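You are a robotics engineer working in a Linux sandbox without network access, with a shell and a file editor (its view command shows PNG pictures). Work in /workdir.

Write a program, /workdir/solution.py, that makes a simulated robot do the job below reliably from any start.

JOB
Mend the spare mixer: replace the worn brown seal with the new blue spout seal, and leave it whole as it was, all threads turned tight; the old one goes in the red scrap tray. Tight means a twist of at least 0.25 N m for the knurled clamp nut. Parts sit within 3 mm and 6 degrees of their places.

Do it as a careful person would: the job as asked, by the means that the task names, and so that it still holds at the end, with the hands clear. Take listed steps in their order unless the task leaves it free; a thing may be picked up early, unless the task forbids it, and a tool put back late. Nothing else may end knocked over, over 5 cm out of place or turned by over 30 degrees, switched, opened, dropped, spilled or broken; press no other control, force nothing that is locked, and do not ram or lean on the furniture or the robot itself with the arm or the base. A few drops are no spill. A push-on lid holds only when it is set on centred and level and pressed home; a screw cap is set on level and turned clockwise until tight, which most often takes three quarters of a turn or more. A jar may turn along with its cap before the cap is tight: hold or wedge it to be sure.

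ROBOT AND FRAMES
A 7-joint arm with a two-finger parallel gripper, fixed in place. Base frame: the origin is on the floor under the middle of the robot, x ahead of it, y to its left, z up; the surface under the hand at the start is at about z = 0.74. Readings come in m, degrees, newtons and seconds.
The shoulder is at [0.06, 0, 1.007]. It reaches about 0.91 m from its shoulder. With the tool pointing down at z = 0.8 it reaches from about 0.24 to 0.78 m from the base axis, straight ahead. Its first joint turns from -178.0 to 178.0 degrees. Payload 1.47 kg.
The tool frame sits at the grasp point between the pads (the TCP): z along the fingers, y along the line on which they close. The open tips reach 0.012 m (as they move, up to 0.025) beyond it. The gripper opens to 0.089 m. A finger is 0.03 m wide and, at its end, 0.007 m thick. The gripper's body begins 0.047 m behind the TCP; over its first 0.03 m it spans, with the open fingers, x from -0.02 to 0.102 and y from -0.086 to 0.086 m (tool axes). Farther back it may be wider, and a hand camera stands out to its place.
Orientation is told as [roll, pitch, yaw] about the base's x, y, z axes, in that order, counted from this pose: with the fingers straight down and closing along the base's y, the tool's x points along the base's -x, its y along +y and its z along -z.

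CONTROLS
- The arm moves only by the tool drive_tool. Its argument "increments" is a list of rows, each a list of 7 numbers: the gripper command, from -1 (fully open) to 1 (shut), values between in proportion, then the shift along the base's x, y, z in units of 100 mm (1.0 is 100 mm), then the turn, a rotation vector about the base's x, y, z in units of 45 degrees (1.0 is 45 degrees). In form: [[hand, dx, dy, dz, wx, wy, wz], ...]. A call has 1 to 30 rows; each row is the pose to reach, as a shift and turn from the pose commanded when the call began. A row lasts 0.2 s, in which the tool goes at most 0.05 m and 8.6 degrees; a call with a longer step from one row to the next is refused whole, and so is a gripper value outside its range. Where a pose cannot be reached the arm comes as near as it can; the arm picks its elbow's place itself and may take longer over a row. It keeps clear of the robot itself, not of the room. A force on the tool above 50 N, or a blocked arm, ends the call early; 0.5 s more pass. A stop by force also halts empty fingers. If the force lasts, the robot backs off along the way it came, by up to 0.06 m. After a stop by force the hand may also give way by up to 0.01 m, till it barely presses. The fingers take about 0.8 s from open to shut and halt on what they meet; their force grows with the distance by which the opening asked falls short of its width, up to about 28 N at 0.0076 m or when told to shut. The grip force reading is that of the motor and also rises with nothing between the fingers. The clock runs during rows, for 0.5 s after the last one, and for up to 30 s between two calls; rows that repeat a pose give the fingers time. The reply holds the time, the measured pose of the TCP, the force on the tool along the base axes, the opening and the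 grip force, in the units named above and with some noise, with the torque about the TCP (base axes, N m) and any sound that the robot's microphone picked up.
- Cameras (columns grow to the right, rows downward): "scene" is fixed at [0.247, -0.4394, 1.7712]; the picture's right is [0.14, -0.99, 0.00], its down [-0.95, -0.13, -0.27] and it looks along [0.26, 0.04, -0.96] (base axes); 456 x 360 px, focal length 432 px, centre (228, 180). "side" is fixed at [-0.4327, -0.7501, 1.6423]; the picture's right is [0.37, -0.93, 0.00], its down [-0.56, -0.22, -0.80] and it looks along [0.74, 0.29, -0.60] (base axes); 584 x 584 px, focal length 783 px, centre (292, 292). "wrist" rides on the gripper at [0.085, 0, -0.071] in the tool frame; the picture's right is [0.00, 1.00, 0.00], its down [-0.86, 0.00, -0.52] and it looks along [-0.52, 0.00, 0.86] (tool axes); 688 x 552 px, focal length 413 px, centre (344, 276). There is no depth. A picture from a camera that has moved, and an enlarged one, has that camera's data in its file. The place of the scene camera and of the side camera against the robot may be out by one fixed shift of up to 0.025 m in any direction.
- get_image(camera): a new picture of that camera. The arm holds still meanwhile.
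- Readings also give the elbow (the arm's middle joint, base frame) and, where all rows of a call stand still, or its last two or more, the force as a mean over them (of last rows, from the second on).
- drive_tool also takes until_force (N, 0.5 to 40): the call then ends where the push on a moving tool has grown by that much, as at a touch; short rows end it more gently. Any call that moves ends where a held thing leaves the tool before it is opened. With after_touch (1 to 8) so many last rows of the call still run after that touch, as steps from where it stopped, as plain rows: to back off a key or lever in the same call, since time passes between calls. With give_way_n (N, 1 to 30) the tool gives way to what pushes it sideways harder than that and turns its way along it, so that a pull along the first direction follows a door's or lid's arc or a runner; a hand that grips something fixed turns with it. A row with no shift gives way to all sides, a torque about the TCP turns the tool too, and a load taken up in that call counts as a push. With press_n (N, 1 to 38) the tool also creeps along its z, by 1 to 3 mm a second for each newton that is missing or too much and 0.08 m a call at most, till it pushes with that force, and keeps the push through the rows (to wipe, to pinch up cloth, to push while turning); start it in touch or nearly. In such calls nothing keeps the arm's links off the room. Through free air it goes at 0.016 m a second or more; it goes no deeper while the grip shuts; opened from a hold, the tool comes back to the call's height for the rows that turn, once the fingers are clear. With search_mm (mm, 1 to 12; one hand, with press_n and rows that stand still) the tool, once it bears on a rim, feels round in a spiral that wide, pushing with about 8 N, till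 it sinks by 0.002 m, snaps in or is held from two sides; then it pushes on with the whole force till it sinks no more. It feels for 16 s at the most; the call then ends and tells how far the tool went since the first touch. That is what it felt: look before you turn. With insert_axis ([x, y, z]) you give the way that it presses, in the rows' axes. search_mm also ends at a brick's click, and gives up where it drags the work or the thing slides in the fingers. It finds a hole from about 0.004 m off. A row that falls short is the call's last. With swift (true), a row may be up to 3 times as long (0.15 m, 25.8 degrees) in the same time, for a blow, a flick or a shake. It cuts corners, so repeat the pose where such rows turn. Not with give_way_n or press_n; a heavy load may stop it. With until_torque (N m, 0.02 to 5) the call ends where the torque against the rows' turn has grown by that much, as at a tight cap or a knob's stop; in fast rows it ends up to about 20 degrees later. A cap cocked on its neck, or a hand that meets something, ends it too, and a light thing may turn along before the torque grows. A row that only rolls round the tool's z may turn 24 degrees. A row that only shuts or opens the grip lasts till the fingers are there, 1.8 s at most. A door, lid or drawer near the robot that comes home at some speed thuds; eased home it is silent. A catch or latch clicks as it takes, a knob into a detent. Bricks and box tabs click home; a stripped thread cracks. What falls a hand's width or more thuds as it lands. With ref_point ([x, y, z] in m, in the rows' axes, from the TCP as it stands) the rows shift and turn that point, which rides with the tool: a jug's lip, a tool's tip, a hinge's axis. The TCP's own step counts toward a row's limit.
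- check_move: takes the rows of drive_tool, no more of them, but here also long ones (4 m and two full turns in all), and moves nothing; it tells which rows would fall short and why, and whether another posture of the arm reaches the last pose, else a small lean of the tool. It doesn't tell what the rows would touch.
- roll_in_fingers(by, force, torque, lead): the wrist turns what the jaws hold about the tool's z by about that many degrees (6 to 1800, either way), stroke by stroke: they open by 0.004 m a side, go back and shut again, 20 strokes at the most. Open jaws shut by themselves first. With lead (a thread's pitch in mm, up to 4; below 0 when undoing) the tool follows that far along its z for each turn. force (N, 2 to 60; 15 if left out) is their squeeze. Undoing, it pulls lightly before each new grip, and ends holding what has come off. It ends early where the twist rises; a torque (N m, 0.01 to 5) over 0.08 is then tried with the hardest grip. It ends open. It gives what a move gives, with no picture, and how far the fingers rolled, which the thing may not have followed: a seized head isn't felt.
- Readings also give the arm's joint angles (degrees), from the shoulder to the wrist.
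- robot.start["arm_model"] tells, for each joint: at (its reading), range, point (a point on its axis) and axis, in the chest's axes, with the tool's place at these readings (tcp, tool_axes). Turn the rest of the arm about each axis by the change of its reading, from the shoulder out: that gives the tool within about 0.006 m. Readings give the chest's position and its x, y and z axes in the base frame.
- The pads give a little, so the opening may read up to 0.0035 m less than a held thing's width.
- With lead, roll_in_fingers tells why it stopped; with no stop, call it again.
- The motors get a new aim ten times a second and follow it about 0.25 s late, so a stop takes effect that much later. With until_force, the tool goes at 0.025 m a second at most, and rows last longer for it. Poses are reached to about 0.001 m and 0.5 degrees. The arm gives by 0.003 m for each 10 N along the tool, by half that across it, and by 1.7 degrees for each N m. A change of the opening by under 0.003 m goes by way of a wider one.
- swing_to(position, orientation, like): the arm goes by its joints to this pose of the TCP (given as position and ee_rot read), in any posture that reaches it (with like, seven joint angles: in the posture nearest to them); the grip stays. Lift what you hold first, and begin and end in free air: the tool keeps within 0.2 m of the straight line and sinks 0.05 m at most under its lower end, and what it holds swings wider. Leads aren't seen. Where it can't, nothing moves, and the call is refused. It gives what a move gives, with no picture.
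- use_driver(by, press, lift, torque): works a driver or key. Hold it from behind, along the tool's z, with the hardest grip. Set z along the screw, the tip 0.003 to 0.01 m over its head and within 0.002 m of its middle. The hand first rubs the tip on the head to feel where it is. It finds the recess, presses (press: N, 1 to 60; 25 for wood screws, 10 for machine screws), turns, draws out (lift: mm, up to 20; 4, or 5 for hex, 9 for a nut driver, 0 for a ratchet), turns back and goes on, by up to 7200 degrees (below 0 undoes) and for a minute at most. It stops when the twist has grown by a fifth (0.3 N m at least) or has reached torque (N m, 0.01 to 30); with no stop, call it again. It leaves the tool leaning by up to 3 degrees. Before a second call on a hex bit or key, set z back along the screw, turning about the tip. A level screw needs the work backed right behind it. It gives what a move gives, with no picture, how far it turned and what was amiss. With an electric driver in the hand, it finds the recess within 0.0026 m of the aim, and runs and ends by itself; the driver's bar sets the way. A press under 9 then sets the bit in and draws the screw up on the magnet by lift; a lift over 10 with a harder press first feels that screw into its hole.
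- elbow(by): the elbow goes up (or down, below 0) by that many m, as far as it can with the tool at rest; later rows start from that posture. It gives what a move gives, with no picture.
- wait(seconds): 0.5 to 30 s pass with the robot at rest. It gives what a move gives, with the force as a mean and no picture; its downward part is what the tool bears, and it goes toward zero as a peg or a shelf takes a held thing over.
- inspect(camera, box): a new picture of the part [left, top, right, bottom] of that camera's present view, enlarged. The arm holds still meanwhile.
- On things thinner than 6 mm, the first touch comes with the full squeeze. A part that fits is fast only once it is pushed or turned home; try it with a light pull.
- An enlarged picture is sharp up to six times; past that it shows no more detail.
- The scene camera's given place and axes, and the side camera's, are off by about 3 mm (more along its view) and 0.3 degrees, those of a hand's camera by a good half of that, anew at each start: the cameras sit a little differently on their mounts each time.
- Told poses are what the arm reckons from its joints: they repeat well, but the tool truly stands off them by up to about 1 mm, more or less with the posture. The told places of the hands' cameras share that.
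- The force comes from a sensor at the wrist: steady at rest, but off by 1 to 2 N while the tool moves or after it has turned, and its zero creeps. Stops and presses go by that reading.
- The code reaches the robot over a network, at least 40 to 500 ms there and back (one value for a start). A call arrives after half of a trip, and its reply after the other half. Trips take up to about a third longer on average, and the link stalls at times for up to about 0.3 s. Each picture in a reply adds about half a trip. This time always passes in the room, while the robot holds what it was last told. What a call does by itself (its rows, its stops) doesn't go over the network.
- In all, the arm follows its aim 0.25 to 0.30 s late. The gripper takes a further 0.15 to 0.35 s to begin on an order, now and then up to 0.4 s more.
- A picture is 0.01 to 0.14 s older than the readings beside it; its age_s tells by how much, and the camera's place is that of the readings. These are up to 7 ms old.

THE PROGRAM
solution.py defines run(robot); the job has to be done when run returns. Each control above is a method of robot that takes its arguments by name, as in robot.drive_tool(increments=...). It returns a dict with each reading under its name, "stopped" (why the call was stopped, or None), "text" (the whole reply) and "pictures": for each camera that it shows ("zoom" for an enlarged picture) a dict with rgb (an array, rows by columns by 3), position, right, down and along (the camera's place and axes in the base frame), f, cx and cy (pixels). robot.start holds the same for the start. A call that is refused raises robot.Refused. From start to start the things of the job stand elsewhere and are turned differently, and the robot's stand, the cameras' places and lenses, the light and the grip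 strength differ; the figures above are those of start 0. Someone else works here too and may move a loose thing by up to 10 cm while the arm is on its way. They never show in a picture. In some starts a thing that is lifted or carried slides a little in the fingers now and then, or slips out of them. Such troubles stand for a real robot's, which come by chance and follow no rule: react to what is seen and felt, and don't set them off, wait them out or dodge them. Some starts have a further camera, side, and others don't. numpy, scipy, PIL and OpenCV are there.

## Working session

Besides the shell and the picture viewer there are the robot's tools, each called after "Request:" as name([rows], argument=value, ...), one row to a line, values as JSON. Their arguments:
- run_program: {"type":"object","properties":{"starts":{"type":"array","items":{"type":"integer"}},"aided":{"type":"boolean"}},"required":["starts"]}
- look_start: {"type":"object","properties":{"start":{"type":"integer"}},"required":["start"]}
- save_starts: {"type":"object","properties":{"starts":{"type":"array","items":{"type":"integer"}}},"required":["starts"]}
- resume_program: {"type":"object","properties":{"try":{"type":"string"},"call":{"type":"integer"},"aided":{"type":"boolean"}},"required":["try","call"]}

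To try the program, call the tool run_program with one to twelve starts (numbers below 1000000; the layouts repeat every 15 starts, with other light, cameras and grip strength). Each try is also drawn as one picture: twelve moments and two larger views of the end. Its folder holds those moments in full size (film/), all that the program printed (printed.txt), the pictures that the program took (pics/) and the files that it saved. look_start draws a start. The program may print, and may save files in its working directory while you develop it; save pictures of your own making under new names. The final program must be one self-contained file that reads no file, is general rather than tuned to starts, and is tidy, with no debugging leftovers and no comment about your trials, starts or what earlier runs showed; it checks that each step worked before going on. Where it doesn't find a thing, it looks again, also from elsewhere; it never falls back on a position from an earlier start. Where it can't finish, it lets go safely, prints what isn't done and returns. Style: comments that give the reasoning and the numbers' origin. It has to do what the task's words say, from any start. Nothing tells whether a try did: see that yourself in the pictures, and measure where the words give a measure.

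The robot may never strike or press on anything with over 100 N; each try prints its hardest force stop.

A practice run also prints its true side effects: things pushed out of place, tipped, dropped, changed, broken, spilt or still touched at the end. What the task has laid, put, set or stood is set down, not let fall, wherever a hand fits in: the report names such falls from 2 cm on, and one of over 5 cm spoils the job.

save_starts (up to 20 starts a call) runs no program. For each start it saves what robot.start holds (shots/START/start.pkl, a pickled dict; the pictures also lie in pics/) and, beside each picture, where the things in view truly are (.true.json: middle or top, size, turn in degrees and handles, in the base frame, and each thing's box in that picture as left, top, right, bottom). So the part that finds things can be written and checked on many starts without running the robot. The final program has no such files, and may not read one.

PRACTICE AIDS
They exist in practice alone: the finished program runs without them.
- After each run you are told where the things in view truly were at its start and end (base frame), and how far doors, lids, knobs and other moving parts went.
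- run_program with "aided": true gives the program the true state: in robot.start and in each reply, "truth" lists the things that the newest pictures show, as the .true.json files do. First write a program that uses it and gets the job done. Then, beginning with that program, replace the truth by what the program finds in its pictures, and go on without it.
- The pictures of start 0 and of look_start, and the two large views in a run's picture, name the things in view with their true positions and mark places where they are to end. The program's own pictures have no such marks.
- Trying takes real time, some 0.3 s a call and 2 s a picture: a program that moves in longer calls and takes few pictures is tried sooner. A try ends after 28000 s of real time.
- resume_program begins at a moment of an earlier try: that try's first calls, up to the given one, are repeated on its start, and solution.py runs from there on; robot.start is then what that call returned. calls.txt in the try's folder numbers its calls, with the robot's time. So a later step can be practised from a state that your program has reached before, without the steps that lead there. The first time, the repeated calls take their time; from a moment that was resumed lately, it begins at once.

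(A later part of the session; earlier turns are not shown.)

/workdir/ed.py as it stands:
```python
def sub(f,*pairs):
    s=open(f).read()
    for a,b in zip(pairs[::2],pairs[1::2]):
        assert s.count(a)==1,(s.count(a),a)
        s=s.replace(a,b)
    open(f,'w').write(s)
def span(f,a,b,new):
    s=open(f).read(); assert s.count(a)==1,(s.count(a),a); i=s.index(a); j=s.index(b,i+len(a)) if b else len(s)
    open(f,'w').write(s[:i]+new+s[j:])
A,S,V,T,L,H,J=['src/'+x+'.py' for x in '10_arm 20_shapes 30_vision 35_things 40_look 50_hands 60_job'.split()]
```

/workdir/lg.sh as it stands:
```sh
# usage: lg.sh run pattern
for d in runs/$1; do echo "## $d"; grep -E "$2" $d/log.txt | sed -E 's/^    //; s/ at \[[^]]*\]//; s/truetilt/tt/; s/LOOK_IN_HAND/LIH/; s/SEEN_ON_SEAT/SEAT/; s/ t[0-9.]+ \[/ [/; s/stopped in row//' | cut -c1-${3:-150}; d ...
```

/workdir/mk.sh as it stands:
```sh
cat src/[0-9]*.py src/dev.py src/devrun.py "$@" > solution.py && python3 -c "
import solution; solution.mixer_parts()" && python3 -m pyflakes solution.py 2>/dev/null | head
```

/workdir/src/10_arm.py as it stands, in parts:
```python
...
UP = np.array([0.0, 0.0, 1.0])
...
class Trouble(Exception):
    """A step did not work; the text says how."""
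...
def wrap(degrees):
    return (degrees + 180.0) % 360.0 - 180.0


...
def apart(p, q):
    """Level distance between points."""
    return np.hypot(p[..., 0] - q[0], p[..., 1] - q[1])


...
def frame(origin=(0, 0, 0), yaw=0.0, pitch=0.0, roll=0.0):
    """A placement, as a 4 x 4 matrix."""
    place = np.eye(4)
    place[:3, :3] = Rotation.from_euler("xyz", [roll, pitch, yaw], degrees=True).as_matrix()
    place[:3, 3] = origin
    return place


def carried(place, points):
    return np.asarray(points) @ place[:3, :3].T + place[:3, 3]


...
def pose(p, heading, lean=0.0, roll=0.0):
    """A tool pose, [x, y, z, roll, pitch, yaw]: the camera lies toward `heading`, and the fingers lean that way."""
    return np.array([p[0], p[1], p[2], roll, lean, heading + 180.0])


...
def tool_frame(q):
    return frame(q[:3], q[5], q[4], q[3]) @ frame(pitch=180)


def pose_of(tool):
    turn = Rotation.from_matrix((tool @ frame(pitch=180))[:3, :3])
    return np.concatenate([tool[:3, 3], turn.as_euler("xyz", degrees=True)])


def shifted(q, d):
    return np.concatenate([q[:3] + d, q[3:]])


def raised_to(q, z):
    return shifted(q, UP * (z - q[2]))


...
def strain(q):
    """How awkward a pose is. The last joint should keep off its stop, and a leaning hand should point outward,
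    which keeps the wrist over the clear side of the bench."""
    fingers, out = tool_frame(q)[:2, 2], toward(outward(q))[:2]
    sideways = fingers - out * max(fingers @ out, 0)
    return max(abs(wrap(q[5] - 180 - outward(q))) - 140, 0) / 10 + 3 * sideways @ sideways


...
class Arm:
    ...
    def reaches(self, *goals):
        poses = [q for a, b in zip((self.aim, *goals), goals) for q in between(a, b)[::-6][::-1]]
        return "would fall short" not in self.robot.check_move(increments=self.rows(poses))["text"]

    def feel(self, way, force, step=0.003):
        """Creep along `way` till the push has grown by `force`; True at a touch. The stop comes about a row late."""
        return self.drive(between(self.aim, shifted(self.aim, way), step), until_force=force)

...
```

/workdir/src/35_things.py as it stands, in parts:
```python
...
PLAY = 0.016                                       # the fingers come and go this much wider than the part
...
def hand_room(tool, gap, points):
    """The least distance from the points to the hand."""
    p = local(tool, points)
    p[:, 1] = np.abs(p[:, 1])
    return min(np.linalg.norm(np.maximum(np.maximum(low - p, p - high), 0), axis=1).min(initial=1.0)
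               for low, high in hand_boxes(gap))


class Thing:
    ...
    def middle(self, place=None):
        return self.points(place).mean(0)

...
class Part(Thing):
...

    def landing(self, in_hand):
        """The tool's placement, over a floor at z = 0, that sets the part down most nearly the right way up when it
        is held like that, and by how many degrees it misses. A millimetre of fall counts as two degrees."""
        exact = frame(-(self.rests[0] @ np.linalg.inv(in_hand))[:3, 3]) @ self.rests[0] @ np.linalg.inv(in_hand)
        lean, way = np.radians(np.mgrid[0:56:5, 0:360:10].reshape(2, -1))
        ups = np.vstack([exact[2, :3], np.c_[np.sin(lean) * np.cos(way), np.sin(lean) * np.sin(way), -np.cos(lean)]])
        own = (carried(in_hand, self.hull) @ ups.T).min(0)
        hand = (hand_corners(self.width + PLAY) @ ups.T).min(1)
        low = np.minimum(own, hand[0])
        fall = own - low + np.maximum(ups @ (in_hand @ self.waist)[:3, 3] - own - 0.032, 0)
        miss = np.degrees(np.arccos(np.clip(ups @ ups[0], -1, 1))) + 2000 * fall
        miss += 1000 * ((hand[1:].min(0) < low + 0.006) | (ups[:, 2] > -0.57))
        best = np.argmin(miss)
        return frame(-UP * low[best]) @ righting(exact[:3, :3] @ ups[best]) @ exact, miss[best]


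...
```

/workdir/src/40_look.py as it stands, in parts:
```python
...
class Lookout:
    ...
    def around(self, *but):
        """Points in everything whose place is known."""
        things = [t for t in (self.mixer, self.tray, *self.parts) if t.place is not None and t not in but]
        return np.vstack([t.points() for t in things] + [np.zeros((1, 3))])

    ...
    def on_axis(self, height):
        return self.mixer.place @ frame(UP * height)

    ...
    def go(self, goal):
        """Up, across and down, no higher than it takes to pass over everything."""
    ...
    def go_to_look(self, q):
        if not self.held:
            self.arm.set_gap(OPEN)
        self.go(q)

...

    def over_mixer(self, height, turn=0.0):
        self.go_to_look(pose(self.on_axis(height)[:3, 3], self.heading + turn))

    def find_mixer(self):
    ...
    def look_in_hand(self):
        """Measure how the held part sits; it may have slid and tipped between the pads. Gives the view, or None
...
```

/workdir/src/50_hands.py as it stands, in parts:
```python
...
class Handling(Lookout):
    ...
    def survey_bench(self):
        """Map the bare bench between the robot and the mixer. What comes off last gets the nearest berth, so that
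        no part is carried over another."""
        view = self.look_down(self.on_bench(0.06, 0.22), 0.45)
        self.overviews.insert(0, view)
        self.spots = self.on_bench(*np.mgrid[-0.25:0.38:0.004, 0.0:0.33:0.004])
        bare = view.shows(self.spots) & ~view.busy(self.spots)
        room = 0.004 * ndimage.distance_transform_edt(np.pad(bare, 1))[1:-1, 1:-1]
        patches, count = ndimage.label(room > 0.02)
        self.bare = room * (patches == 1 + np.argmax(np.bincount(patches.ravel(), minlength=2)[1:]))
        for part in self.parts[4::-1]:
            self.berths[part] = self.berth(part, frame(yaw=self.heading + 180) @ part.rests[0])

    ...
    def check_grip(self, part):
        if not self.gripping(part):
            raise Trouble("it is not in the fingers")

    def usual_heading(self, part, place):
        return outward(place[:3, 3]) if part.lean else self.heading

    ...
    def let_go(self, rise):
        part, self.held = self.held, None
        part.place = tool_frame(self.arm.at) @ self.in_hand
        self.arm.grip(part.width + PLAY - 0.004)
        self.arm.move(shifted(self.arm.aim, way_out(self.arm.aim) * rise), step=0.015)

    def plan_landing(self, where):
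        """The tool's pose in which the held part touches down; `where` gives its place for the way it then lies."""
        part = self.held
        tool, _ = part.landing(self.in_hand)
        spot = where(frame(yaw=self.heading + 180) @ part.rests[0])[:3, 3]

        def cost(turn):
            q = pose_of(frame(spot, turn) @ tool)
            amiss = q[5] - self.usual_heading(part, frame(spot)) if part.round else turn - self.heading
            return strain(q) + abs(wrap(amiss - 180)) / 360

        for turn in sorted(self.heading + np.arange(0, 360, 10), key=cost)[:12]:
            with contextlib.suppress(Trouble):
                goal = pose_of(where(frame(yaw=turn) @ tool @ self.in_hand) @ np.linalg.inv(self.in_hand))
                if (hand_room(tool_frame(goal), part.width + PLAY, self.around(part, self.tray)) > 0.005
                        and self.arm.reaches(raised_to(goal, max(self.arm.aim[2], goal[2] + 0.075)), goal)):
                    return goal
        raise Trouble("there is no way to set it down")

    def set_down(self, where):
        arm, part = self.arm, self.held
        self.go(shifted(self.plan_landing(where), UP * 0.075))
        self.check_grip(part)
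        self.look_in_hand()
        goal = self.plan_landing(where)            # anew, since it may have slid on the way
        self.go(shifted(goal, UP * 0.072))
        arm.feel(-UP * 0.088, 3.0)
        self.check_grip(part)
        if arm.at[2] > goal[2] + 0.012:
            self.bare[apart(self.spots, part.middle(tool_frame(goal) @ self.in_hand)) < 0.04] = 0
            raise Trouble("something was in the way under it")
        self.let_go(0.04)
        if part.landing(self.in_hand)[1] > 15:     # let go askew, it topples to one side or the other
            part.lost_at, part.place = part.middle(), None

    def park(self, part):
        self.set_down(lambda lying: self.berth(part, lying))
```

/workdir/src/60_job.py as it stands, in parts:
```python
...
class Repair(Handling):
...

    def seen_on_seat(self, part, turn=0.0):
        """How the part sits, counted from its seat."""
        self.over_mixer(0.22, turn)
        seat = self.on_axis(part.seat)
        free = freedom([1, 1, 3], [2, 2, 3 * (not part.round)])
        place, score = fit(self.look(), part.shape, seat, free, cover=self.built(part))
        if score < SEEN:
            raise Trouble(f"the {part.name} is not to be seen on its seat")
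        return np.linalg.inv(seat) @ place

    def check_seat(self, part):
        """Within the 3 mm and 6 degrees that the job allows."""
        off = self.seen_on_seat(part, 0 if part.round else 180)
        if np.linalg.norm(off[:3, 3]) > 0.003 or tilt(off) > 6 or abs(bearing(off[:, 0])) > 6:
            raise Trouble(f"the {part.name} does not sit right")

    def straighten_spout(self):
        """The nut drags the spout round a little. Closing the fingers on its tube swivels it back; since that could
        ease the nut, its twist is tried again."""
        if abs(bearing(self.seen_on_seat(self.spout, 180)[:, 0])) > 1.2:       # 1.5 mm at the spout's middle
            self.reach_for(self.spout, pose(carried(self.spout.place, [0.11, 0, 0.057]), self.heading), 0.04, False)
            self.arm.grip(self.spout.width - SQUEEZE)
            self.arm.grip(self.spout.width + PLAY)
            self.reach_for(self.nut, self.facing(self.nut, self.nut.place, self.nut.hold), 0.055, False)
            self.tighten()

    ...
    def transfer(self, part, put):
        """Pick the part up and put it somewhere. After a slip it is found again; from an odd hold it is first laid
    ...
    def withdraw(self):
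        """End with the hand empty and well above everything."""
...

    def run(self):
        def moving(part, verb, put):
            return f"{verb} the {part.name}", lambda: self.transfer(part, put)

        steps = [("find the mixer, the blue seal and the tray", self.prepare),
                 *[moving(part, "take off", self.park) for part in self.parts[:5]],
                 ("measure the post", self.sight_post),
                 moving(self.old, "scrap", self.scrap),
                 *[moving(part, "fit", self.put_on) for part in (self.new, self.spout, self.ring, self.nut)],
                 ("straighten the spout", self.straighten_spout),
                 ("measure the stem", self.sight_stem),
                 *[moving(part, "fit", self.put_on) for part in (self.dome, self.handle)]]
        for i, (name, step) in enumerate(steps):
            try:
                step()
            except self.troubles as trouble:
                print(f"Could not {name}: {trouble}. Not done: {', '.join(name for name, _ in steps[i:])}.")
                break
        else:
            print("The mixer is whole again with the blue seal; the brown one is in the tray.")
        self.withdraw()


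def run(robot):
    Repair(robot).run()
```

View /workdir/pics/a.png

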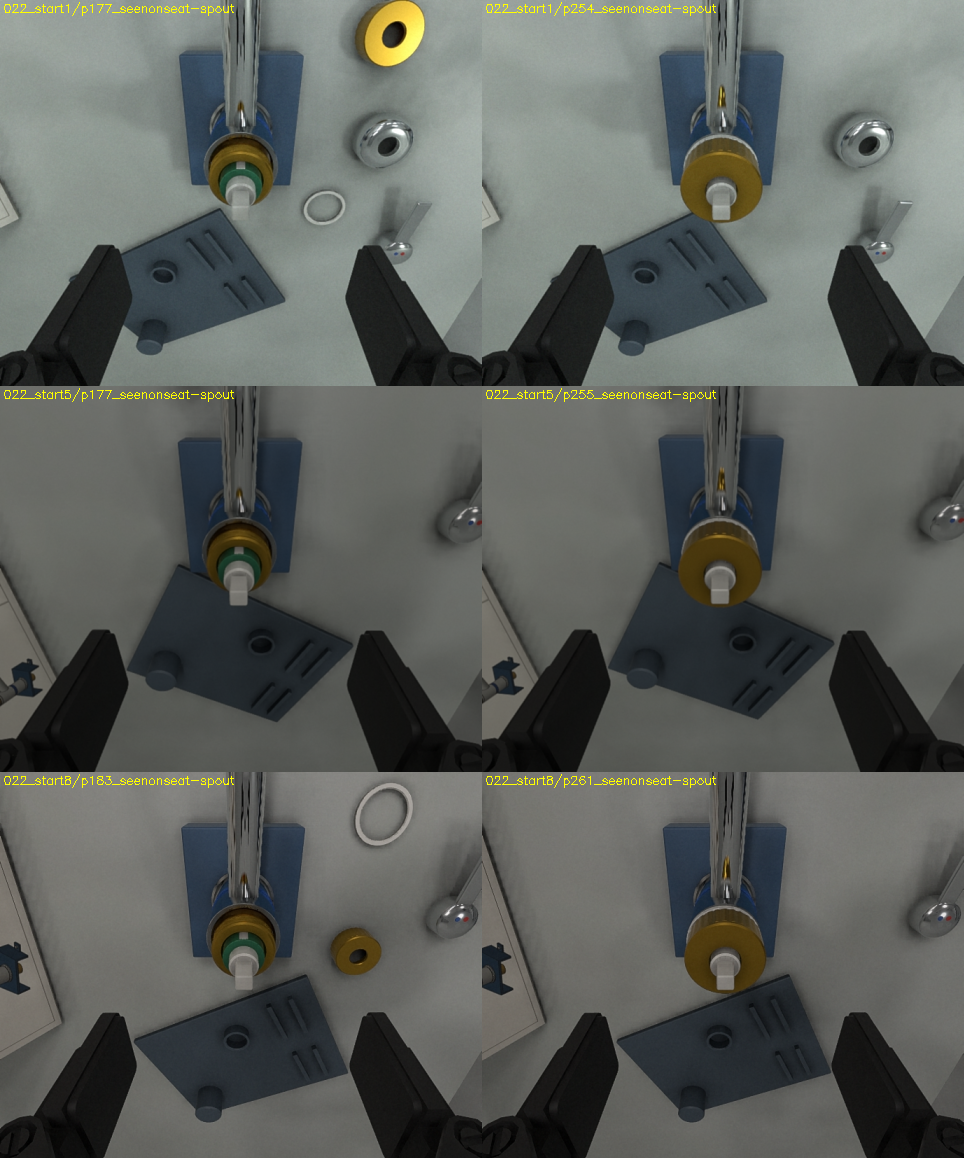

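```bash
cd /workdir && python3 - <<'E'
from ed import *
sub(L,'''    def over_mixer(self, height, turn=0.0):
        self.go_to_look(pose(self.on_axis(height)[:3, 3], self.heading + turn))
''','''    def over_mixer(self, height, turn=0.0, along=0.0):
        self.go_to_look(pose(carried(self.mixer.place, [along, 0, height]), self.heading + turn))
''')
sub(T,'''    def landing(self, in_hand):
        """The tool's placement, over a floor at z = 0, that sets the part down most nearly the right way up when it
        is held like that, and by how many degrees it misses. A millimetre of fall counts as two degrees."""''',
'''    def landing(self, in_hand, most=55):
        """The tool's placement, over a floor at z = 0 and leaning by `most` degrees at most, that sets the part down
        most nearly the right way up, and by how many degrees it misses. A millimetre of fall counts as two."""''',
'(ups[:, 2] > -0.57))','(ups[:, 2] > -np.cos(np.radians(most + 1))))')
span(H,'    def plan_landing','    def park','''    def plan_landing(self, where):
        """The tool's pose in which the held part touches down, and how far it is from upright then. `where` gives
        its place for the way it lies. Where a leaning hand has no room, a steeper one is tried."""
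        part = self.held
        spot = where(frame(yaw=self.heading + 180) @ part.rests[0])[:3, 3]

        def cost(turn):
            q = pose_of(frame(spot, turn) @ tool)
            amiss = q[5] - self.usual_heading(part, frame(spot)) if part.round else turn - self.heading
            return strain(q) + abs(wrap(amiss - 180)) / 360

        for most in (55, 30, 15):
            tool, miss = part.landing(self.in_hand, most)
            for turn in sorted(self.heading + np.arange(0, 360, 10), key=cost)[:12]:
                with contextlib.suppress(Trouble):
                    goal = pose_of(where(frame(yaw=turn) @ tool @ self.in_hand) @ np.linalg.inv(self.in_hand))
                    if (hand_room(tool_frame(goal), part.width + PLAY, self.around(part, self.tray)) > 0.005
                            and self.arm.reaches(raised_to(goal, max(self.arm.aim[2], goal[2] + 0.075)), goal)):
                        return goal, miss
        raise Trouble("there is no way to set it down")

    def set_down(self, where):
        arm, part = self.arm, self.held
        self.go(shifted(self.plan_landing(where)[0], UP * 0.075))
        self.check_grip(part)
        self.look_in_hand()
        goal, miss = self.plan_landing(where)      # anew, since it may have slid on the way
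        self.go(shifted(goal, UP * 0.072))
        arm.feel(-UP * 0.088, 3.0)
        self.check_grip(part)
        if arm.at[2] > goal[2] + 0.012:
            self.bare[apart(self.spots, part.middle(tool_frame(goal) @ self.in_hand)) < 0.04] = 0
            raise Trouble("something was in the way under it")
        self.let_go(0.04)
        if miss > 15:                              # let go askew, it topples to one side or the other
            part.lost_at, part.place = part.middle(), None

''')
sub(H,'patches, count = ndimage.label(room > 0.02)','patches, _ = ndimage.label(room > 0.02)')
sub(J,'''    def seen_on_seat(self, part, turn=0.0):
        """How the part sits, counted from its seat."""
        self.over_mixer(0.22, turn)
''','''    def seen_on_seat(self, part):
        """How the part sits, counted from its seat. The camera rides over the lever or the tube's end."""
        self.over_mixer(0.22, 180 * (not part.round), 0.075 * (part is self.spout))
''','self.seen_on_seat(part, 0 if part.round else 180)','self.seen_on_seat(part)','self.seen_on_seat(self.spout, 180)','self.seen_on_seat(self.spout)')
span(J,'    def run(self):','\n\ndef run(robot)','''    def run(self):
        def moving(part, verb, put):
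            return f"{verb} the {part.name}", lambda: self.transfer(part, put)

        scrap, straighten = moving(self.old, "scrap", self.scrap), ("straighten the spout", self.straighten_spout)
        steps = [("find the mixer, the blue seal and the tray", self.prepare),
                 *[moving(part, "take off", self.park) for part in self.parts[:5]],
                 ("measure the post", self.sight_post), scrap,
                 *[moving(part, "fit", self.put_on) for part in (self.new, self.spout, self.ring, self.nut)],
                 straighten, ("measure the stem", self.sight_stem),
                 *[moving(part, "fit", self.put_on) for part in (self.dome, self.handle)]]
        undone = []
        while steps:
            name, step = steps.pop(0)
            try:
                step()
            except self.troubles as trouble:
                print(f"Could not {name}: {trouble}.")
                undone.append((name, step))
                if undone[-1] not in (scrap, straighten):      # without these two the mixer can still be made whole
                    break
                self.withdraw()
        self.withdraw()
        if undone:
            print(f"Not done: {', '.join(name for name, _ in undone + steps)}.")
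        else:
            print("The mixer is whole again with the blue seal; the brown one is in the tray.")
''')
E
sh mk.sh
```

```text
(no output)
```

Request:
run_program(starts=[1,5,9,12,14,11], aided=true)

```text
start 1: the program ran to its end; ended at 990 s after 436 calls; force stops 0; side effects: none; picture: runs/023_start1/film.png
truly, at the start (base frame, m): blue spout seal middle [0.154, 0.779, 0.759], turned -16.0 degrees; swivel spout middle [0.297, 0.58, 0.847], turned 45.0 degrees; slide ring middle [0.248, 0.629, 0.86], turned 45.0 degrees; dome cover middle [0.247, 0.629, 0.88], turned 45.0 degrees; mixer handle middle [0.271, 0.606, 0.911], turned 45.0 degrees; worn brown seal middle [0.248, 0.629, 0.813], turned 45.0 degrees; mixer scrap top [0.502, 0.509, 0.744], turned -45.0 degrees; filter housing middle [0.559, 0.325, 0.805], turned -45.0 degrees
truly, at the end (base frame, m): blue spout seal middle [0.248, 0.629, 0.813], turned -17.0 degrees; swivel spout middle [0.296, 0.579, 0.847], turned 44.0 degrees; slide ring middle [0.248, 0.63, 0.86], turned 43.0 degrees; mixer cartridge middle [0.248, 0.629, 0.876], turned 45.0 degrees; knurled clamp nut middle [0.247, 0.629, 0.874], turned 154.0 degrees; dome cover middle [0.247, 0.629, 0.88], turned 45.0 degrees; mixer handle middle [0.271, 0.606, 0.911], turned 45.0 degrees; worn brown seal middle [0.508, 0.512, 0.747], turned 15.0 degrees; mixer scrap top [0.502, 0.509, 0.744], turned -45.0 degrees; mixer parts board middle [0.13, 0.871, 0.762], turned -16.0 degrees; red scrap tray middle [0.502, 0.509, 0.751], turned -45.0 degrees; mixer leaflet middle [0.569, 0.833, 0.873], turned -44.0 degrees
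handle: it slipped out of the fingers
The mixer is whole again with the blue seal; the brown one is in the tray.

start 5: the program ran to its end; ended at 813 s after 319 calls; force stops 0; side effects: none; picture: runs/023_start5/film.png
truly, at the start (base frame, m): blue spout seal middle [0.641, -0.25, 0.759], turned -163.0 degrees; swivel spout middle [0.509, -0.509, 0.847], turned -45.0 degrees; slide ring middle [0.558, -0.46, 0.86], turned -45.0 degrees; knurled clamp nut middle [0.559, -0.46, 0.874], turned -45.0 degrees; dome cover middle [0.559, -0.46, 0.88], turned -45.0 degrees; mixer handle middle [0.535, -0.483, 0.911], turned -45.0 degrees; worn brown seal middle [0.558, -0.46, 0.813], turned -45.0 degrees; mixer scrap top [0.455, -0.605, 0.744], turned 169.0 degrees
truly, at the end (base frame, m): blue spout seal middle [0.558, -0.46, 0.813], turned -177.0 degrees; swivel spout middle [0.509, -0.509, 0.847], turned -45.0 degrees; slide ring middle [0.559, -0.46, 0.86], turned -41.0 degrees; mixer cartridge middle [0.558, -0.46, 0.876], turned -45.0 degrees; knurled clamp nut middle [0.559, -0.46, 0.874], turned 87.0 degrees; dome cover middle [0.559, -0.46, 0.88], turned -45.0 degrees; mixer handle middle [0.535, -0.483, 0.911], turned -45.0 degrees; worn brown seal middle [0.459, -0.61, 0.747], turned -58.0 degrees; mixer scrap top [0.456, -0.606, 0.744], turned 169.0 degrees; red scrap tray middle [0.456, -0.606, 0.751], turned 169.0 degrees; mixer parts board middle [0.711, -0.314, 0.762], turned -163.0 degrees; mixer leaflet middle [0.898, -0.636, 0.873], turned -134.0 degrees
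The mixer is whole again with the blue seal; the brown one is in the tray.

start 9: the program ran to its end; ended at 758 s after 333 calls; force stops 0; side effects: none; picture: runs/023_start9/film.png
truly, at the start (base frame, m): blue spout seal middle [0.805, -0.108, 0.759], turned -145.0 degrees; swivel spout middle [0.58, -0.297, 0.847], turned -45.0 degrees; slide ring middle [0.629, -0.248, 0.86], turned -45.0 degrees; knurled clamp nut middle [0.629, -0.247, 0.874], turned -45.0 degrees; dome cover middle [0.629, -0.247, 0.88], turned -45.0 degrees; mixer handle middle [0.606, -0.271, 0.911], turned -45.0 degrees; worn brown seal middle [0.629, -0.248, 0.813], turned -45.0 degrees; mixer scrap top [0.552, -0.387, 0.744], turned 64.0 degrees
truly, at the end (base frame, m): blue spout seal middle [0.629, -0.248, 0.813], turned -170.0 degrees; swivel spout middle [0.579, -0.297, 0.847], turned -45.0 degrees; slide ring middle [0.63, -0.247, 0.86], turned -45.0 degrees; mixer cartridge middle [0.629, -0.248, 0.876], turned -45.0 degrees; knurled clamp nut middle [0.629, -0.247, 0.874], turned 67.0 degrees; dome cover middle [0.629, -0.247, 0.88], turned -45.0 degrees; mixer handle middle [0.606, -0.271, 0.911], turned -45.0 degrees; worn brown seal middle [0.552, -0.386, 0.747], turned -56.0 degrees; mixer scrap top [0.552, -0.389, 0.744], turned 64.0 degrees; red scrap tray middle [0.552, -0.389, 0.751], turned 64.0 degrees; mixer parts board middle [0.891, -0.148, 0.762], turned -145.0 degrees; mixer leaflet middle [0.804, -0.567, 0.873], turned -121.0 degrees
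The mixer is whole again with the blue seal; the brown one is in the tray.

start 12: the program ran to its end; ended at 725 s after 318 calls; force stops 0; side effects: none; picture: runs/023_start12/film.png
truly, at the start (base frame, m): blue spout seal middle [0.272, 0.616, 0.759], turned -12.0 degrees; swivel spout middle [0.439, 0.509, 0.847], turned 45.0 degrees; slide ring middle [0.389, 0.558, 0.86], turned 45.0 degrees; knurled clamp nut middle [0.389, 0.559, 0.874], turned 45.0 degrees; dome cover middle [0.389, 0.559, 0.88], turned 45.0 degrees; mixer handle middle [0.412, 0.535, 0.911], turned 45.0 degrees; worn brown seal middle [0.389, 0.559, 0.813], turned 45.0 degrees; mixer scrap top [0.479, 0.438, 0.744], turned -61.0 degrees; red scrap tray middle [0.479, 0.438, 0.751], turned -61.0 degrees; filter housing middle [0.7, 0.255, 0.805], turned -45.0 degrees
truly, at the end (base frame, m): blue spout seal middle [0.389, 0.559, 0.813], turned 49.0 degrees; swivel spout middle [0.438, 0.509, 0.847], turned 45.0 degrees; slide ring middle [0.389, 0.559, 0.86], turned 50.0 degrees; mixer cartridge middle [0.389, 0.559, 0.876], turned 45.0 degrees; knurled clamp nut middle [0.389, 0.559, 0.874], turned 177.0 degrees; dome cover middle [0.389, 0.559, 0.88], turned 45.0 degrees; mixer handle middle [0.412, 0.535, 0.911], turned 45.0 degrees; worn brown seal middle [0.483, 0.442, 0.747], turned 31.0 degrees; mixer scrap top [0.479, 0.438, 0.744], turned -61.0 degrees; red scrap tray middle [0.479, 0.438, 0.751], turned -61.0 degrees; mixer parts board middle [0.242, 0.706, 0.762], turned -12.0 degrees; mixer leaflet middle [0.604, 0.785, 0.873], turned -51.0 degrees
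The mixer is whole again with the blue seal; the brown one is in the tray.

start 14: the program ran to its end; ended at 885 s after 372 calls; force stops 0; side effects: none; picture: runs/023_start14/film.png
truly, at the start (base frame, m): blue spout seal middle [0.252, 0.506, 0.759], turned -39.0 degrees; swivel spout middle [0.509, 0.438, 0.847], turned 45.0 degrees; slide ring middle [0.46, 0.488, 0.86], turned 45.0 degrees; knurled clamp nut middle [0.46, 0.488, 0.874], turned 45.0 degrees; dome cover middle [0.46, 0.488, 0.88], turned 45.0 degrees; mixer handle middle [0.483, 0.465, 0.911], turned 45.0 degrees; worn brown seal middle [0.46, 0.488, 0.813], turned 45.0 degrees; mixer scrap top [0.714, 0.368, 0.744], turned -45.0 degrees; mixer parts board middle [0.266, 0.6, 0.762], turned -39.0 degrees
truly, at the end (base frame, m): blue spout seal middle [0.46, 0.488, 0.813], turned -49.0 degrees; swivel spout middle [0.509, 0.438, 0.847], turned 44.0 degrees; slide ring middle [0.459, 0.488, 0.86], turned 58.0 degrees; mixer cartridge middle [0.46, 0.488, 0.876], turned 45.0 degrees; knurled clamp nut middle [0.46, 0.488, 0.874], turned -179.0 degrees; dome cover middle [0.46, 0.488, 0.88], turned 45.0 degrees; mixer handle middle [0.483, 0.465, 0.911], turned 45.0 degrees; worn brown seal middle [0.72, 0.37, 0.747], turned 18.0 degrees; mixer scrap top [0.714, 0.368, 0.744], turned -45.0 degrees; mixer parts board middle [0.266, 0.6, 0.762], turned -39.0 degrees; mixer leaflet middle [0.675, 0.725, 0.873], turned -44.0 degrees; red scrap tray middle [0.714, 0.368, 0.751], turned -45.0 degrees
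slide ring: it is not in the fingers
The mixer is whole again with the blue seal; the brown one is in the tray.

start 11: the program ran to its end; ended at 775 s after 346 calls; force stops 0; side effects: none; picture: runs/023_start11/film.png
truly, at the start (base frame, m): blue spout seal middle [0.722, -0.099, 0.759], turned -116.0 degrees; swivel spout middle [0.65, -0.297, 0.847], turned -45.0 degrees; slide ring middle [0.7, -0.248, 0.86], turned -45.0 degrees; knurled clamp nut middle [0.7, -0.248, 0.874], turned -45.0 degrees; dome cover middle [0.7, -0.248, 0.88], turned -45.0 degrees; mixer handle middle [0.677, -0.271, 0.911], turned -45.0 degrees; worn brown seal middle [0.7, -0.248, 0.813], turned -45.0 degrees; mixer scrap top [0.596, -0.369, 0.744], turned 7.0 degrees; filter housing middle [0.396, -0.559, 0.805], turned -135.0 degrees; orange ceramic cartridge middle [0.329, -0.626, 0.788], turned -135.0 degrees
truly, at the end (base frame, m): blue spout seal middle [0.7, -0.248, 0.813], turned -108.0 degrees; swivel spout middle [0.65, -0.297, 0.847], turned -46.0 degrees; slide ring middle [0.7, -0.247, 0.86], turned -44.0 degrees; mixer cartridge middle [0.7, -0.248, 0.876], turned -45.0 degrees; knurled clamp nut middle [0.7, -0.248, 0.874], turned 67.0 degrees; dome cover middle [0.7, -0.248, 0.88], turned -45.0 degrees; mixer handle middle [0.676, -0.271, 0.911], turned -45.0 degrees; worn brown seal middle [0.601, -0.372, 0.747], turned -59.0 degrees; mixer scrap top [0.596, -0.369, 0.744], turned 7.0 degrees; red scrap tray middle [0.596, -0.369, 0.751], turned 7.0 degrees; mixer leaflet middle [0.927, -0.395, 0.873], turned -130.0 degrees; mixer parts board middle [0.817, -0.092, 0.762], turned -116.0 degrees
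The mixer is whole again with the blue seal; the brown one is in the tray.
```

```bash
cd /workdir && cp -r src src_v2 && for r in 1 14; do echo "## $r"; awk '/PRINT (handle|slide)/{f=1} f' runs/023_start$r/log.txt | grep -E '=====|PRINT|SEARCH|LOOK_ASLANT|CHOOSE|LOOK_IN|SET_DOWN|LOWER|SEEN_ON' | head -24 | sed -E 's/^    //; s/ at \[[^]]*\]//' | cut -c1-170; done; sh lg.sh '023_*' 'LOWER.*False|SEEN_ON_SEAT (spout|handle|dome)|END'
```

```text
## 1
PRINT handle: it slipped out of the fingers
SEARCH handle tilt 90.4 yaw 64.2 ERR [1.8 0.8 -0.4] truetilt 90 yaw -26.0 all 90:0.45 3:0.38 3:0.38 173:0.37 83:0.34 sc 0.45
SEARCH handle tilt 86.9 yaw 62.9 ERR [-0.6 -1.4 1.8] truetilt 90 yaw -26.0 all 87:0.47 sc 0.47
LOOK_ASLANT handle tilt 89.6 yaw 63.6 ERR [-0.4 -0.6 1.0] truetilt 90 yaw -26.0 best 0.50 sc 0.52
SEARCH handle tilt 90.3 yaw 231.6 ERR [-1.5 1.2 0.9] truetilt 90 yaw -26.0 all 90:0.37 sc 0.37
LOOK_ASLANT handle tilt 95.6 yaw 230.4 ERR [-2.1 -0.6 -2.9] truetilt 90 yaw -26.0 best 0.37 sc 0.37
SEARCH handle tilt 87.8 yaw 62.8 ERR [-1.1 -0.5 -0.1] truetilt 90 yaw -26.0 all 88:0.44 90:0.36 sc 0.44
LOOK_ASLANT handle tilt 89.7 yaw 63.6 ERR [-0.5 -0.5 1.1] truetilt 90 yaw -26.0 best 0.50 sc 0.53
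SEARCH handle tilt 173.1 yaw 52.6 ERR [6.9 2.1 -4.2] truetilt 90 yaw -26.0 all 173:0.36 2:0.35 1:0.31 1:0.28 172:0.27 sc 0.36
SEARCH handle tilt 89.2 yaw 66.4 ERR [0.7 0.5 1.9] truetilt 90 yaw -26.0 all 89:0.45 sc 0.45
LOOK_ASLANT handle tilt 87.3 yaw 63.8 ERR [-0.4 -0.6 1.2] truetilt 90 yaw -26.0 best 0.48 sc 0.50
SEARCH handle None true ([0.194, 0.534, 0.755], 90) all  sc 0.30
CHOOSE_HOLD handle plain False tool [29.7 40.6 -95.8] miss 23 sc 0.00
LOOK_IN_HAND handle d [-3.7 0.4 -4.9] tip [41.1 -0.6] tilt 20.7 yaw 56.5 ERR [0.5 0.8 0.1] truetilt 20 yaw 53.0 sc 0.60
SET_DOWN handle tool [0.2 -25.0 -95.1] uv [11.8 -19.2] miss 22 sc 0.60
SEARCH handle tilt 4.1 yaw 36.1 ERR [0.0 0.4 -1.4] truetilt 0 yaw 36.0 all 4:0.42 172:0.40 1:0.36 3:0.30 86:0.30 sc 0.42
SEARCH handle tilt 2.4 yaw 36.3 ERR [-0.1 0.8 -1.6] truetilt 0 yaw 36.0 all 2:0.62 177:0.51 10:0.43 90:0.38 2:0.37 sc 0.62
LOOK_ASLANT handle tilt 2.4 yaw 36.0 ERR [0.4 -1.0 0.8] truetilt 0 yaw 36.0 best 0.63 sc 0.64
CHOOSE_HOLD handle plain True tool [-0.0 -2.4 -54.0] miss 0 sc 0.00
LOOK_IN_HAND handle d [1.5 0.2 -1.3] tip [2.5 0.2] tilt 2.5 yaw 44.6 ERR [0.2 0.2 0.2] truetilt 3 yaw 45.0 sc 0.76
SET_DOWN handle tool [0.4 -2.5 -44.5] uv [-16.5 -19.5] miss 0 sc 0.76
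===== dome cover park
LOOK_IN_HAND dome cover d [-0.2 -0.1 0.7] tip [-0.7 0.2] tilt 1.1 yaw 45.0 ERR [0.9 -1.4 -0.3] truetilt 0 yaw 45.0 sc 0.79
SET_DOWN dome cover tool [0.2 0.8 -44.9] uv [-2.1 -14.4] miss 0 sc 0.79
## 14
PRINT slide ring: it is not in the fingers
SEARCH slide ring None true ([0.323, 0.369, 0.742], 0) all  sc 0.52
SEARCH slide ring tilt 0.0 yaw 90.0 ERR [1.1 -0.0 0.2] truetilt 0 yaw 45.0 all 0:0.83 sc 0.83
SEARCH slide ring tilt 0.0 yaw 90.0 ERR [0.3 -0.2 1.2] truetilt 0 yaw 45.0 all 0:0.70 sc 0.70
CHOOSE_HOLD slide ring plain True tool [0.0 -0.0 -60.0] miss 0 sc 0.00
LOOK_IN_HAND slide ring d [-0.5 -0.3 -0.4] tip [0.0 -0.0] tilt 0.1 yaw 104.9 ERR [-0.2 -0.7 0.3] truetilt 0 yaw 60.0 sc 0.66
LOWER slide ring True sc 0.00
SEEN_ON_SEAT slide ring [-0.6 0.5 1.5] tilt 1.2 yaw 45.1 ERR [-0.8 0.5 1.0] truetilt 2 yaw 60.0 sc 0.54
===== clamp nut put_on
SEARCH clamp nut tilt 0.0 yaw 90.0 ERR [0.1 -0.4 0.2] truetilt 0 yaw 167.0 all 0:0.64 0:0.62 sc 0.64
CHOOSE_HOLD clamp nut plain True tool [0.0 0.0 -45.0] miss 0 sc 0.00
LOOK_IN_HAND clamp nut d [0.0 -0.1 -0.9] tip [0.2 -0.2] tilt 0.2 yaw 90.1 ERR [-0.4 -0.2 -0.0] truetilt 0 yaw 167.0 sc 0.77
LOWER clamp nut True sc 0.00
SEEN_ON_SEAT clamp nut [0.1 0.1 0.2] tilt 0.5 yaw 45.1 ERR [-0.6 -0.3 -0.1] truetilt 0 yaw -179.0 sc 0.69
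SEEN_ON_SEAT spout [-0.6 0.3 1.2] tilt 1.1 yaw 44.5 ERR [-0.7 0.0 0.4] truetilt 1 yaw 44.0 sc 0.57
===== dome cover put_on
SEARCH dome cover tilt 0.0 yaw 90.0 ERR [0.3 0.2 -0.6] truetilt 0 yaw 45.0 all 0:0.60 sc 0.60
CHOOSE_HOLD dome cover plain True tool [-0.0 -0.0 -45.0] miss 0 sc 0.00
LOOK_IN_HAND dome cover d [-0.3 -0.4 -0.5] tip [-0.9 -0.5] tilt 0.7 yaw 89.9 ERR [0.0 -0.1 0.7] truetilt 1 yaw 45.0 sc 0.77
LOWER dome cover True sc 0.00
SEEN_ON_SEAT dome cover [0.3 0.1 -1.0] tilt 0.5 yaw 45.1 ERR [-0.6 -0.5 -1.0] truetilt 0 yaw 45.0 sc 0.66
===== handle put_on
SEARCH handle tilt 0.0 yaw 45.1 ERR [0.9 0.1 0.9] truetilt 0 yaw 45.0 all 0:0.54 sc 0.54
CHOOSE_HOLD handle plain True tool [0.0 -0.0 -44.9] miss 0 sc 0.00
## runs/023_start1
SEAT spout [-0.4 -0.1 -0.7] tilt 0.9 yaw 44.9 ERR [0.3 -0.5 -0.3] tt 2 yaw 45.0 sc 0.63
SEAT spout [-0.1 0.3 -1.5] tilt 0.5 yaw 43.8 ERR [0.4 -0.3 -1.3] tt 1 yaw 44.0 sc 0.59
LOWER dome cover False sc 0.00
SEAT dome cover [0.3 -0.1 -1.3] tilt 0.5 yaw 44.9 ERR [1.0 -0.1 -1.3] tt 0 yaw 45.0 sc 0.76
SEAT handle [0.5 -0.4 0.2] tilt 0.8 yaw 44.5 ERR [-0.1 -0.7 0.6] tt 0 yaw 45.0 sc 0.63
END cpu 147
## runs/023_start11
SEAT spout [-0.5 0.1 -0.8] tilt 0.4 yaw -45.9 ERR [1.1 0.3 -0.8] tt 2 yaw -46.0 sc 0.67
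SEAT spout [-0.5 0.5 -1.1] tilt 0.4 yaw -47.4 ERR [0.5 0.3 -0.4] tt 1 yaw -47.0 sc 0.68
SEAT dome cover [0.2 -0.3 -1.1] tilt 0.2 yaw -45.1 ERR [-0.2 0.9 -1.1] tt 0 yaw -45.0 sc 0.74
SEAT handle [0.3 0.2 0.8] tilt 0.7 yaw -45.7 ERR [0.7 0.4 1.2] tt 0 yaw -45.0 sc 0.69
END cpu 46
## runs/023_start12
SEAT spout [-1.0 0.3 -0.3] tilt 0.3 yaw 44.8 ERR [-0.6 0.5 0.8] tt 2 yaw 45.0 sc 0.61
SEAT spout [-0.9 0.5 -1.7] tilt 0.2 yaw 43.7 ERR [-0.4 0.8 -1.0] tt 1 yaw 44.0 sc 0.67
SEAT dome cover [0.5 -0.1 -1.0] tilt 0.1 yaw 45.0 ERR [-0.2 -1.0 -1.0] tt 0 yaw 45.0 sc 0.76
SEAT handle [0.3 -0.0 0.8] tilt 0.5 yaw 44.6 ERR [-0.2 -0.2 1.0] tt 0 yaw 45.0 sc 0.69
END cpu 44
## runs/023_start14
SEAT spout [-0.5 0.1 -0.4] tilt 0.9 yaw 45.6 ERR [-0.7 -0.1 -0.1] tt 2 yaw 46.0 sc 0.56
SEAT spout [-0.6 0.3 1.2] tilt 1.1 yaw 44.5 ERR [-0.7 0.0 0.4] tt 1 yaw 44.0 sc 0.57
SEAT dome cover [0.3 0.1 -1.0] tilt 0.5 yaw 45.1 ERR [-0.6 -0.5 -1.0] tt 0 yaw 45.0 sc 0.66
SEAT handle [0.8 0.0 0.8] tilt 0.6 yaw 45.1 ERR [-0.0 -0.9 1.1] tt 0 yaw 45.0 sc 0.62
END cpu 49
## runs/023_start5
SEAT spout [-0.5 0.1 -0.6] tilt 0.3 yaw -45.2 ERR [0.3 1.1 0.8] tt 2 yaw -45.0 sc 0.60
SEAT spout [-0.5 0.6 -2.0] tilt 0.4 yaw -46.4 ERR [0.8 1.0 -1.1] tt 1 yaw -46.0 sc 0.60
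SEAT dome cover [0.1 -0.1 -1.2] tilt 0.3 yaw -45.1 ERR [-0.7 1.2 -1.2] tt 0 yaw -45.0 sc 0.69
SEAT handle [0.5 -0.0 0.8] tilt 0.6 yaw -44.9 ERR [-0.0 0.5 1.1] tt 0 yaw -45.0 sc 0.66
END cpu 45
## runs/023_start9
SEAT spout [-0.7 0.4 -0.2] tilt 0.7 yaw -45.2 ERR [1.3 0.3 0.5] tt 2 yaw -45.0 sc 0.59
SEAT spout [-0.7 0.6 -1.3] tilt 0.2 yaw -46.2 ERR [0.8 0.2 -1.0] tt 1 yaw -46.0 sc 0.59
SEAT dome cover [-0.1 -0.1 -1.2] tilt 0.2 yaw -45.0 ERR [0.5 -0.3 -1.2] tt 0 yaw -45.0 sc 0.76
SEAT handle [0.4 0.2 1.1] tilt 0.5 yaw -45.0 ERR [0.2 -0.2 1.3] tt 0 yaw -45.0 sc 0.62
END cpu 44
```

```bash
cd /workdir && awk '/===== dome cover put_on/{f=1} /===== handle put_on/{f=0} f' runs/023_start1/log.txt | grep -v 'load<' | sed -n '8,60p' | sed -E 's/^    //; s/ E=[0-9.]+//; s/stopped in row//' | cut -c1-190; sh lg.sh '023_*' 'SIGHT_'; sh mk.sh src/drops.py
```

```text
346 feel<reach_for<pick t862.6 [0.1303,0.5445,0.759] [0.1,0.0,-45.0] F[0.0,-0.3,0.2] M[0.04,0.0,0.0] g0.0709/0.0 
347 reach_for<pick t863.6 [0.1299,0.5444,0.764] [0.1,0.0,-45.0] F[-0.1,-0.2,0.0] M[0.03,-0.02,0.0] g0.0709/0.0 
348 grip<close_on<pick t866.0 [0.1299,0.5445,0.7641] [0.1,0.0,-45.0] F[-0.04,-0.08,0.05] M[0.01,0.0,0.0] g0.0547/27.3 
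349 lift<pick t867.6 [0.1305,0.544,0.7848] [0.1,0.0,-45.0] F[0.2,0.2,0.0] M[-0.03,0.03,0.0] g0.0547/27.5 
350 go<put_on t870.8 [0.2474,0.6288,0.9572] [0.1,0.0,-45.1] F[0.35,0.06,0.21] M[0.04,0.0,0.0] g0.0547/27.4 
351 inspect lookinhand-dome
LOOK_IN_HAND dome cover d [-1.1 0.3 -0.7] tip [-1.1 -0.2] tilt 1.2 yaw 89.9 ERR [0.2 -0.6 -0.1] truetilt 0 yaw 45.0 sc 0.77
352 put_on t872.1 [0.247,0.6292,0.9451] [0.0,1.0,-45.1] F[0.2,0.5,0.3] M[-0.07,0.03,0.0] g0.0547/27.1 
357 feel<lower<put_on t878.3 [0.2473,0.6299,0.9134] [0.0,1.0,-45.0] F[0.0,-0.2,-0.1] M[0.03,0.01,0.0] g0.0547/27.8 
358 feel<lower<put_on t881.4 [0.247,0.6294,0.9078] [0.0,1.0,-45.0] F[0.1,0.2,-0.2] M[-0.02,0.02,0.0] g0.0547/27.3 [' 11: touch']
359 lower<put_on t882.2 [0.2473,0.6295,0.9068] [0.0,1.0,-45.1] F[0.5,0.4,0.1] M[-0.08,0.07,0.0] g0.0547/27.4 
364 lower<put_on t886.8 [0.2467,0.6297,0.9112] [-0.4,1.0,-45.0] F[0.2,0.6,-0.4] M[-0.1,0.02,-0.01] g0.0547/27.7 
365 feel<lower<put_on t889.1 [0.2472,0.6295,0.9079] [-0.4,1.0,-45.1] F[0.0,-0.2,-0.3] M[-0.02,-0.03,0.0] g0.0547/27.4 [' 8: touch']
366 lower<put_on t889.9 [0.2474,0.6295,0.907] [-0.4,1.0,-45.1] F[0.1,-0.3,0.2] M[0.0,-0.01,0.0] g0.0547/27.4 
371 lower<put_on t894.5 [0.2465,0.63,0.911] [-0.4,1.0,-45.1] F[0.1,-0.1,0.1] M[0.02,0.02,0.0] g0.0547/27.4 
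372 feel<lower<put_on t896.6 [0.2469,0.6298,0.9083] [-0.4,1.0,-45.1] F[0.4,-0.5,0.2] M[0.0,0.01,-0.01] g0.0547/27.9 [' 8: touch']
373 lower<put_on t897.4 [0.247,0.6297,0.9083] [-0.4,1.0,-45.1] F[0.2,-0.5,1.2] M[-0.04,-0.03,-0.01] g0.0547/27.7 
378 lower<put_on t902.0 [0.247,0.6307,0.9118] [-0.4,1.0,-45.1] F[-0.1,-0.2,-0.3] M[0.03,-0.01,-0.01] g0.0547/27.7 
379 feel<lower<put_on t904.2 [0.2471,0.6304,0.9087] [-0.4,1.0,-45.1] F[0.6,-0.4,0.0] M[-0.02,0.03,0.01] g0.0547/27.8 [' 8: touch']
380 lower<put_on t905.0 [0.2471,0.6304,0.9086] [-0.4,0.9,-45.1] F[0.1,-0.3,1.6] M[-0.08,-0.04,0.0] g0.0547/27.5 
385 lower<put_on t909.6 [0.2473,0.6303,0.9114] [-0.4,1.0,-45.0] F[0.0,0.2,-0.1] M[-0.03,0.0,0.01] g0.0547/27.5 
LOWER dome cover False sc 0.00
386 lift<put_on t911.8 [0.2475,0.6305,0.9499] [-0.4,1.0,-45.1] F[0.1,0.3,-0.2] M[-0.04,0.01,0.0] g0.0547/27.4 
387 inspect lookinhand-dome
LOOK_IN_HAND dome cover d [-1.5 -0.0 -0.7] tip [-1.2 -0.2] tilt 0.3 yaw 89.9 ERR [0.1 -1.3 -0.4] truetilt 1 yaw 45.0 sc 0.76
388 put_on t913.2 [0.2468,0.6298,0.9451] [-0.4,1.0,-45.1] F[-0.2,0.1,-0.3] M[-0.01,-0.03,0.0] g0.0547/28.0 
393 feel<lower<put_on t919.4 [0.2474,0.63,0.9131] [-0.4,1.0,-45.1] F[0.2,0.1,-0.3] M[-0.01,0.03,0.0] g0.0547/27.6 
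394 feel<lower<put_on t922.4 [0.2475,0.6298,0.9079] [-0.4,1.0,-45.1] F[0.0,-0.4,0.3] M[0.0,-0.02,0.0] g0.0547/27.6 [' 11: touch']
395 lower<put_on t923.2 [0.2474,0.6299,0.9078] [-0.4,0.8,-45.1] F[0.9,-2.0,2.2] M[-0.12,-0.06,0.02] g0.0547/27.9 
400 lower<put_on t927.8 [0.2474,0.6293,0.9115] [-0.4,1.0,-45.1] F[-0.4,0.0,-0.3] M[0.01,-0.05,0.0] g0.0547/27.2 
401 feel<lower<put_on t930.0 [0.2477,0.6292,0.9059] [-0.4,1.0,-45.1] F[0.2,0.1,0.1] M[-0.01,0.02,0.0] g0.0547/27.2 
402 feel<lower<put_on t933.3 [0.2475,0.6291,0.892] [-0.1,0.9,-45.1] F[-0.3,0.2,0.6] M[0.02,-0.04,0.0] g0.0547/27.7 ['heard: snap',' 13: touch']
LOWER dome cover True sc 0.00
403 grip<let_go<put_on t935.1 [0.2476,0.629,0.892] [-0.1,1.4,-45.1] F[0.03,-0.02,0.06] M[-0.02,0.02,0.0] g0.067/0.1 
404 let_go<put_on t936.5 [0.2479,0.629,0.9439] [-0.1,1.5,-45.0] F[0.2,0.4,-0.1] M[-0.07,0.02,0.02] g0.067/0.1 
405 go<go_to_look<over_mixer t938.8 [0.2478,0.6292,0.9597] [0.0,0.3,-45.1] F[0.06,-0.1,-0.17] M[-0.01,0.02,0.0] g0.0889/0.0 
406 get_image seenonseat-dome
SEEN_ON_SEAT dome cover [0.3 -0.1 -1.3] at [0.248, 0.629, 0.8667] tilt 0.5 yaw 44.9 ERR [1.0 -0.1 -1.3] truetilt 0 yaw 45.0 sc 0.76
## runs/023_start1
SIGHT_POST  None [0.2479 0.6292] H 134.9 mount [1.8 0.8 0.8] sc 0.79
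SIGHT_STEM  [1.0 -0.5 0.0] yaw 44.6 true 45.0 sc 0.52
## runs/023_start11
SIGHT_POST  None [ 0.7002 -0.2472] H 44.9 mount [0.5 2.2 -0.3] sc 0.77
SIGHT_STEM  [0.5 0.3 0.0] yaw -45.3 true -45.0 sc 0.53
## runs/023_start12
SIGHT_POST  None [0.3885 0.5584] H 135.0 mount [1.0 1.4 1.3] sc 0.77
SIGHT_STEM  [0.7 -0.1 0.0] yaw 44.8 true 45.0 sc 0.53
## runs/023_start14
SIGHT_POST  None [0.4592 0.4877] H 135.1 mount [2.8 -0.7 0.3] sc 0.78
SIGHT_STEM  [1.1 -0.1 0.0] yaw 45.2 true 45.0 sc 0.51
## runs/023_start5
SIGHT_POST  None [ 0.5585 -0.4588] H 44.9 mount [-0.1 1.0 1.6] sc 0.78
SIGHT_STEM  [0.6 -0.0 0.0] yaw -44.9 true -45.0 sc 0.54
## runs/023_start9
SIGHT_POST  None [ 0.6295 -0.2474] H 45.0 mount [2.0 -0.6 0.1] sc 0.78
SIGHT_STEM  [0.8 -0.0 0.0] yaw -44.7 true -45.0 sc 0.52
```

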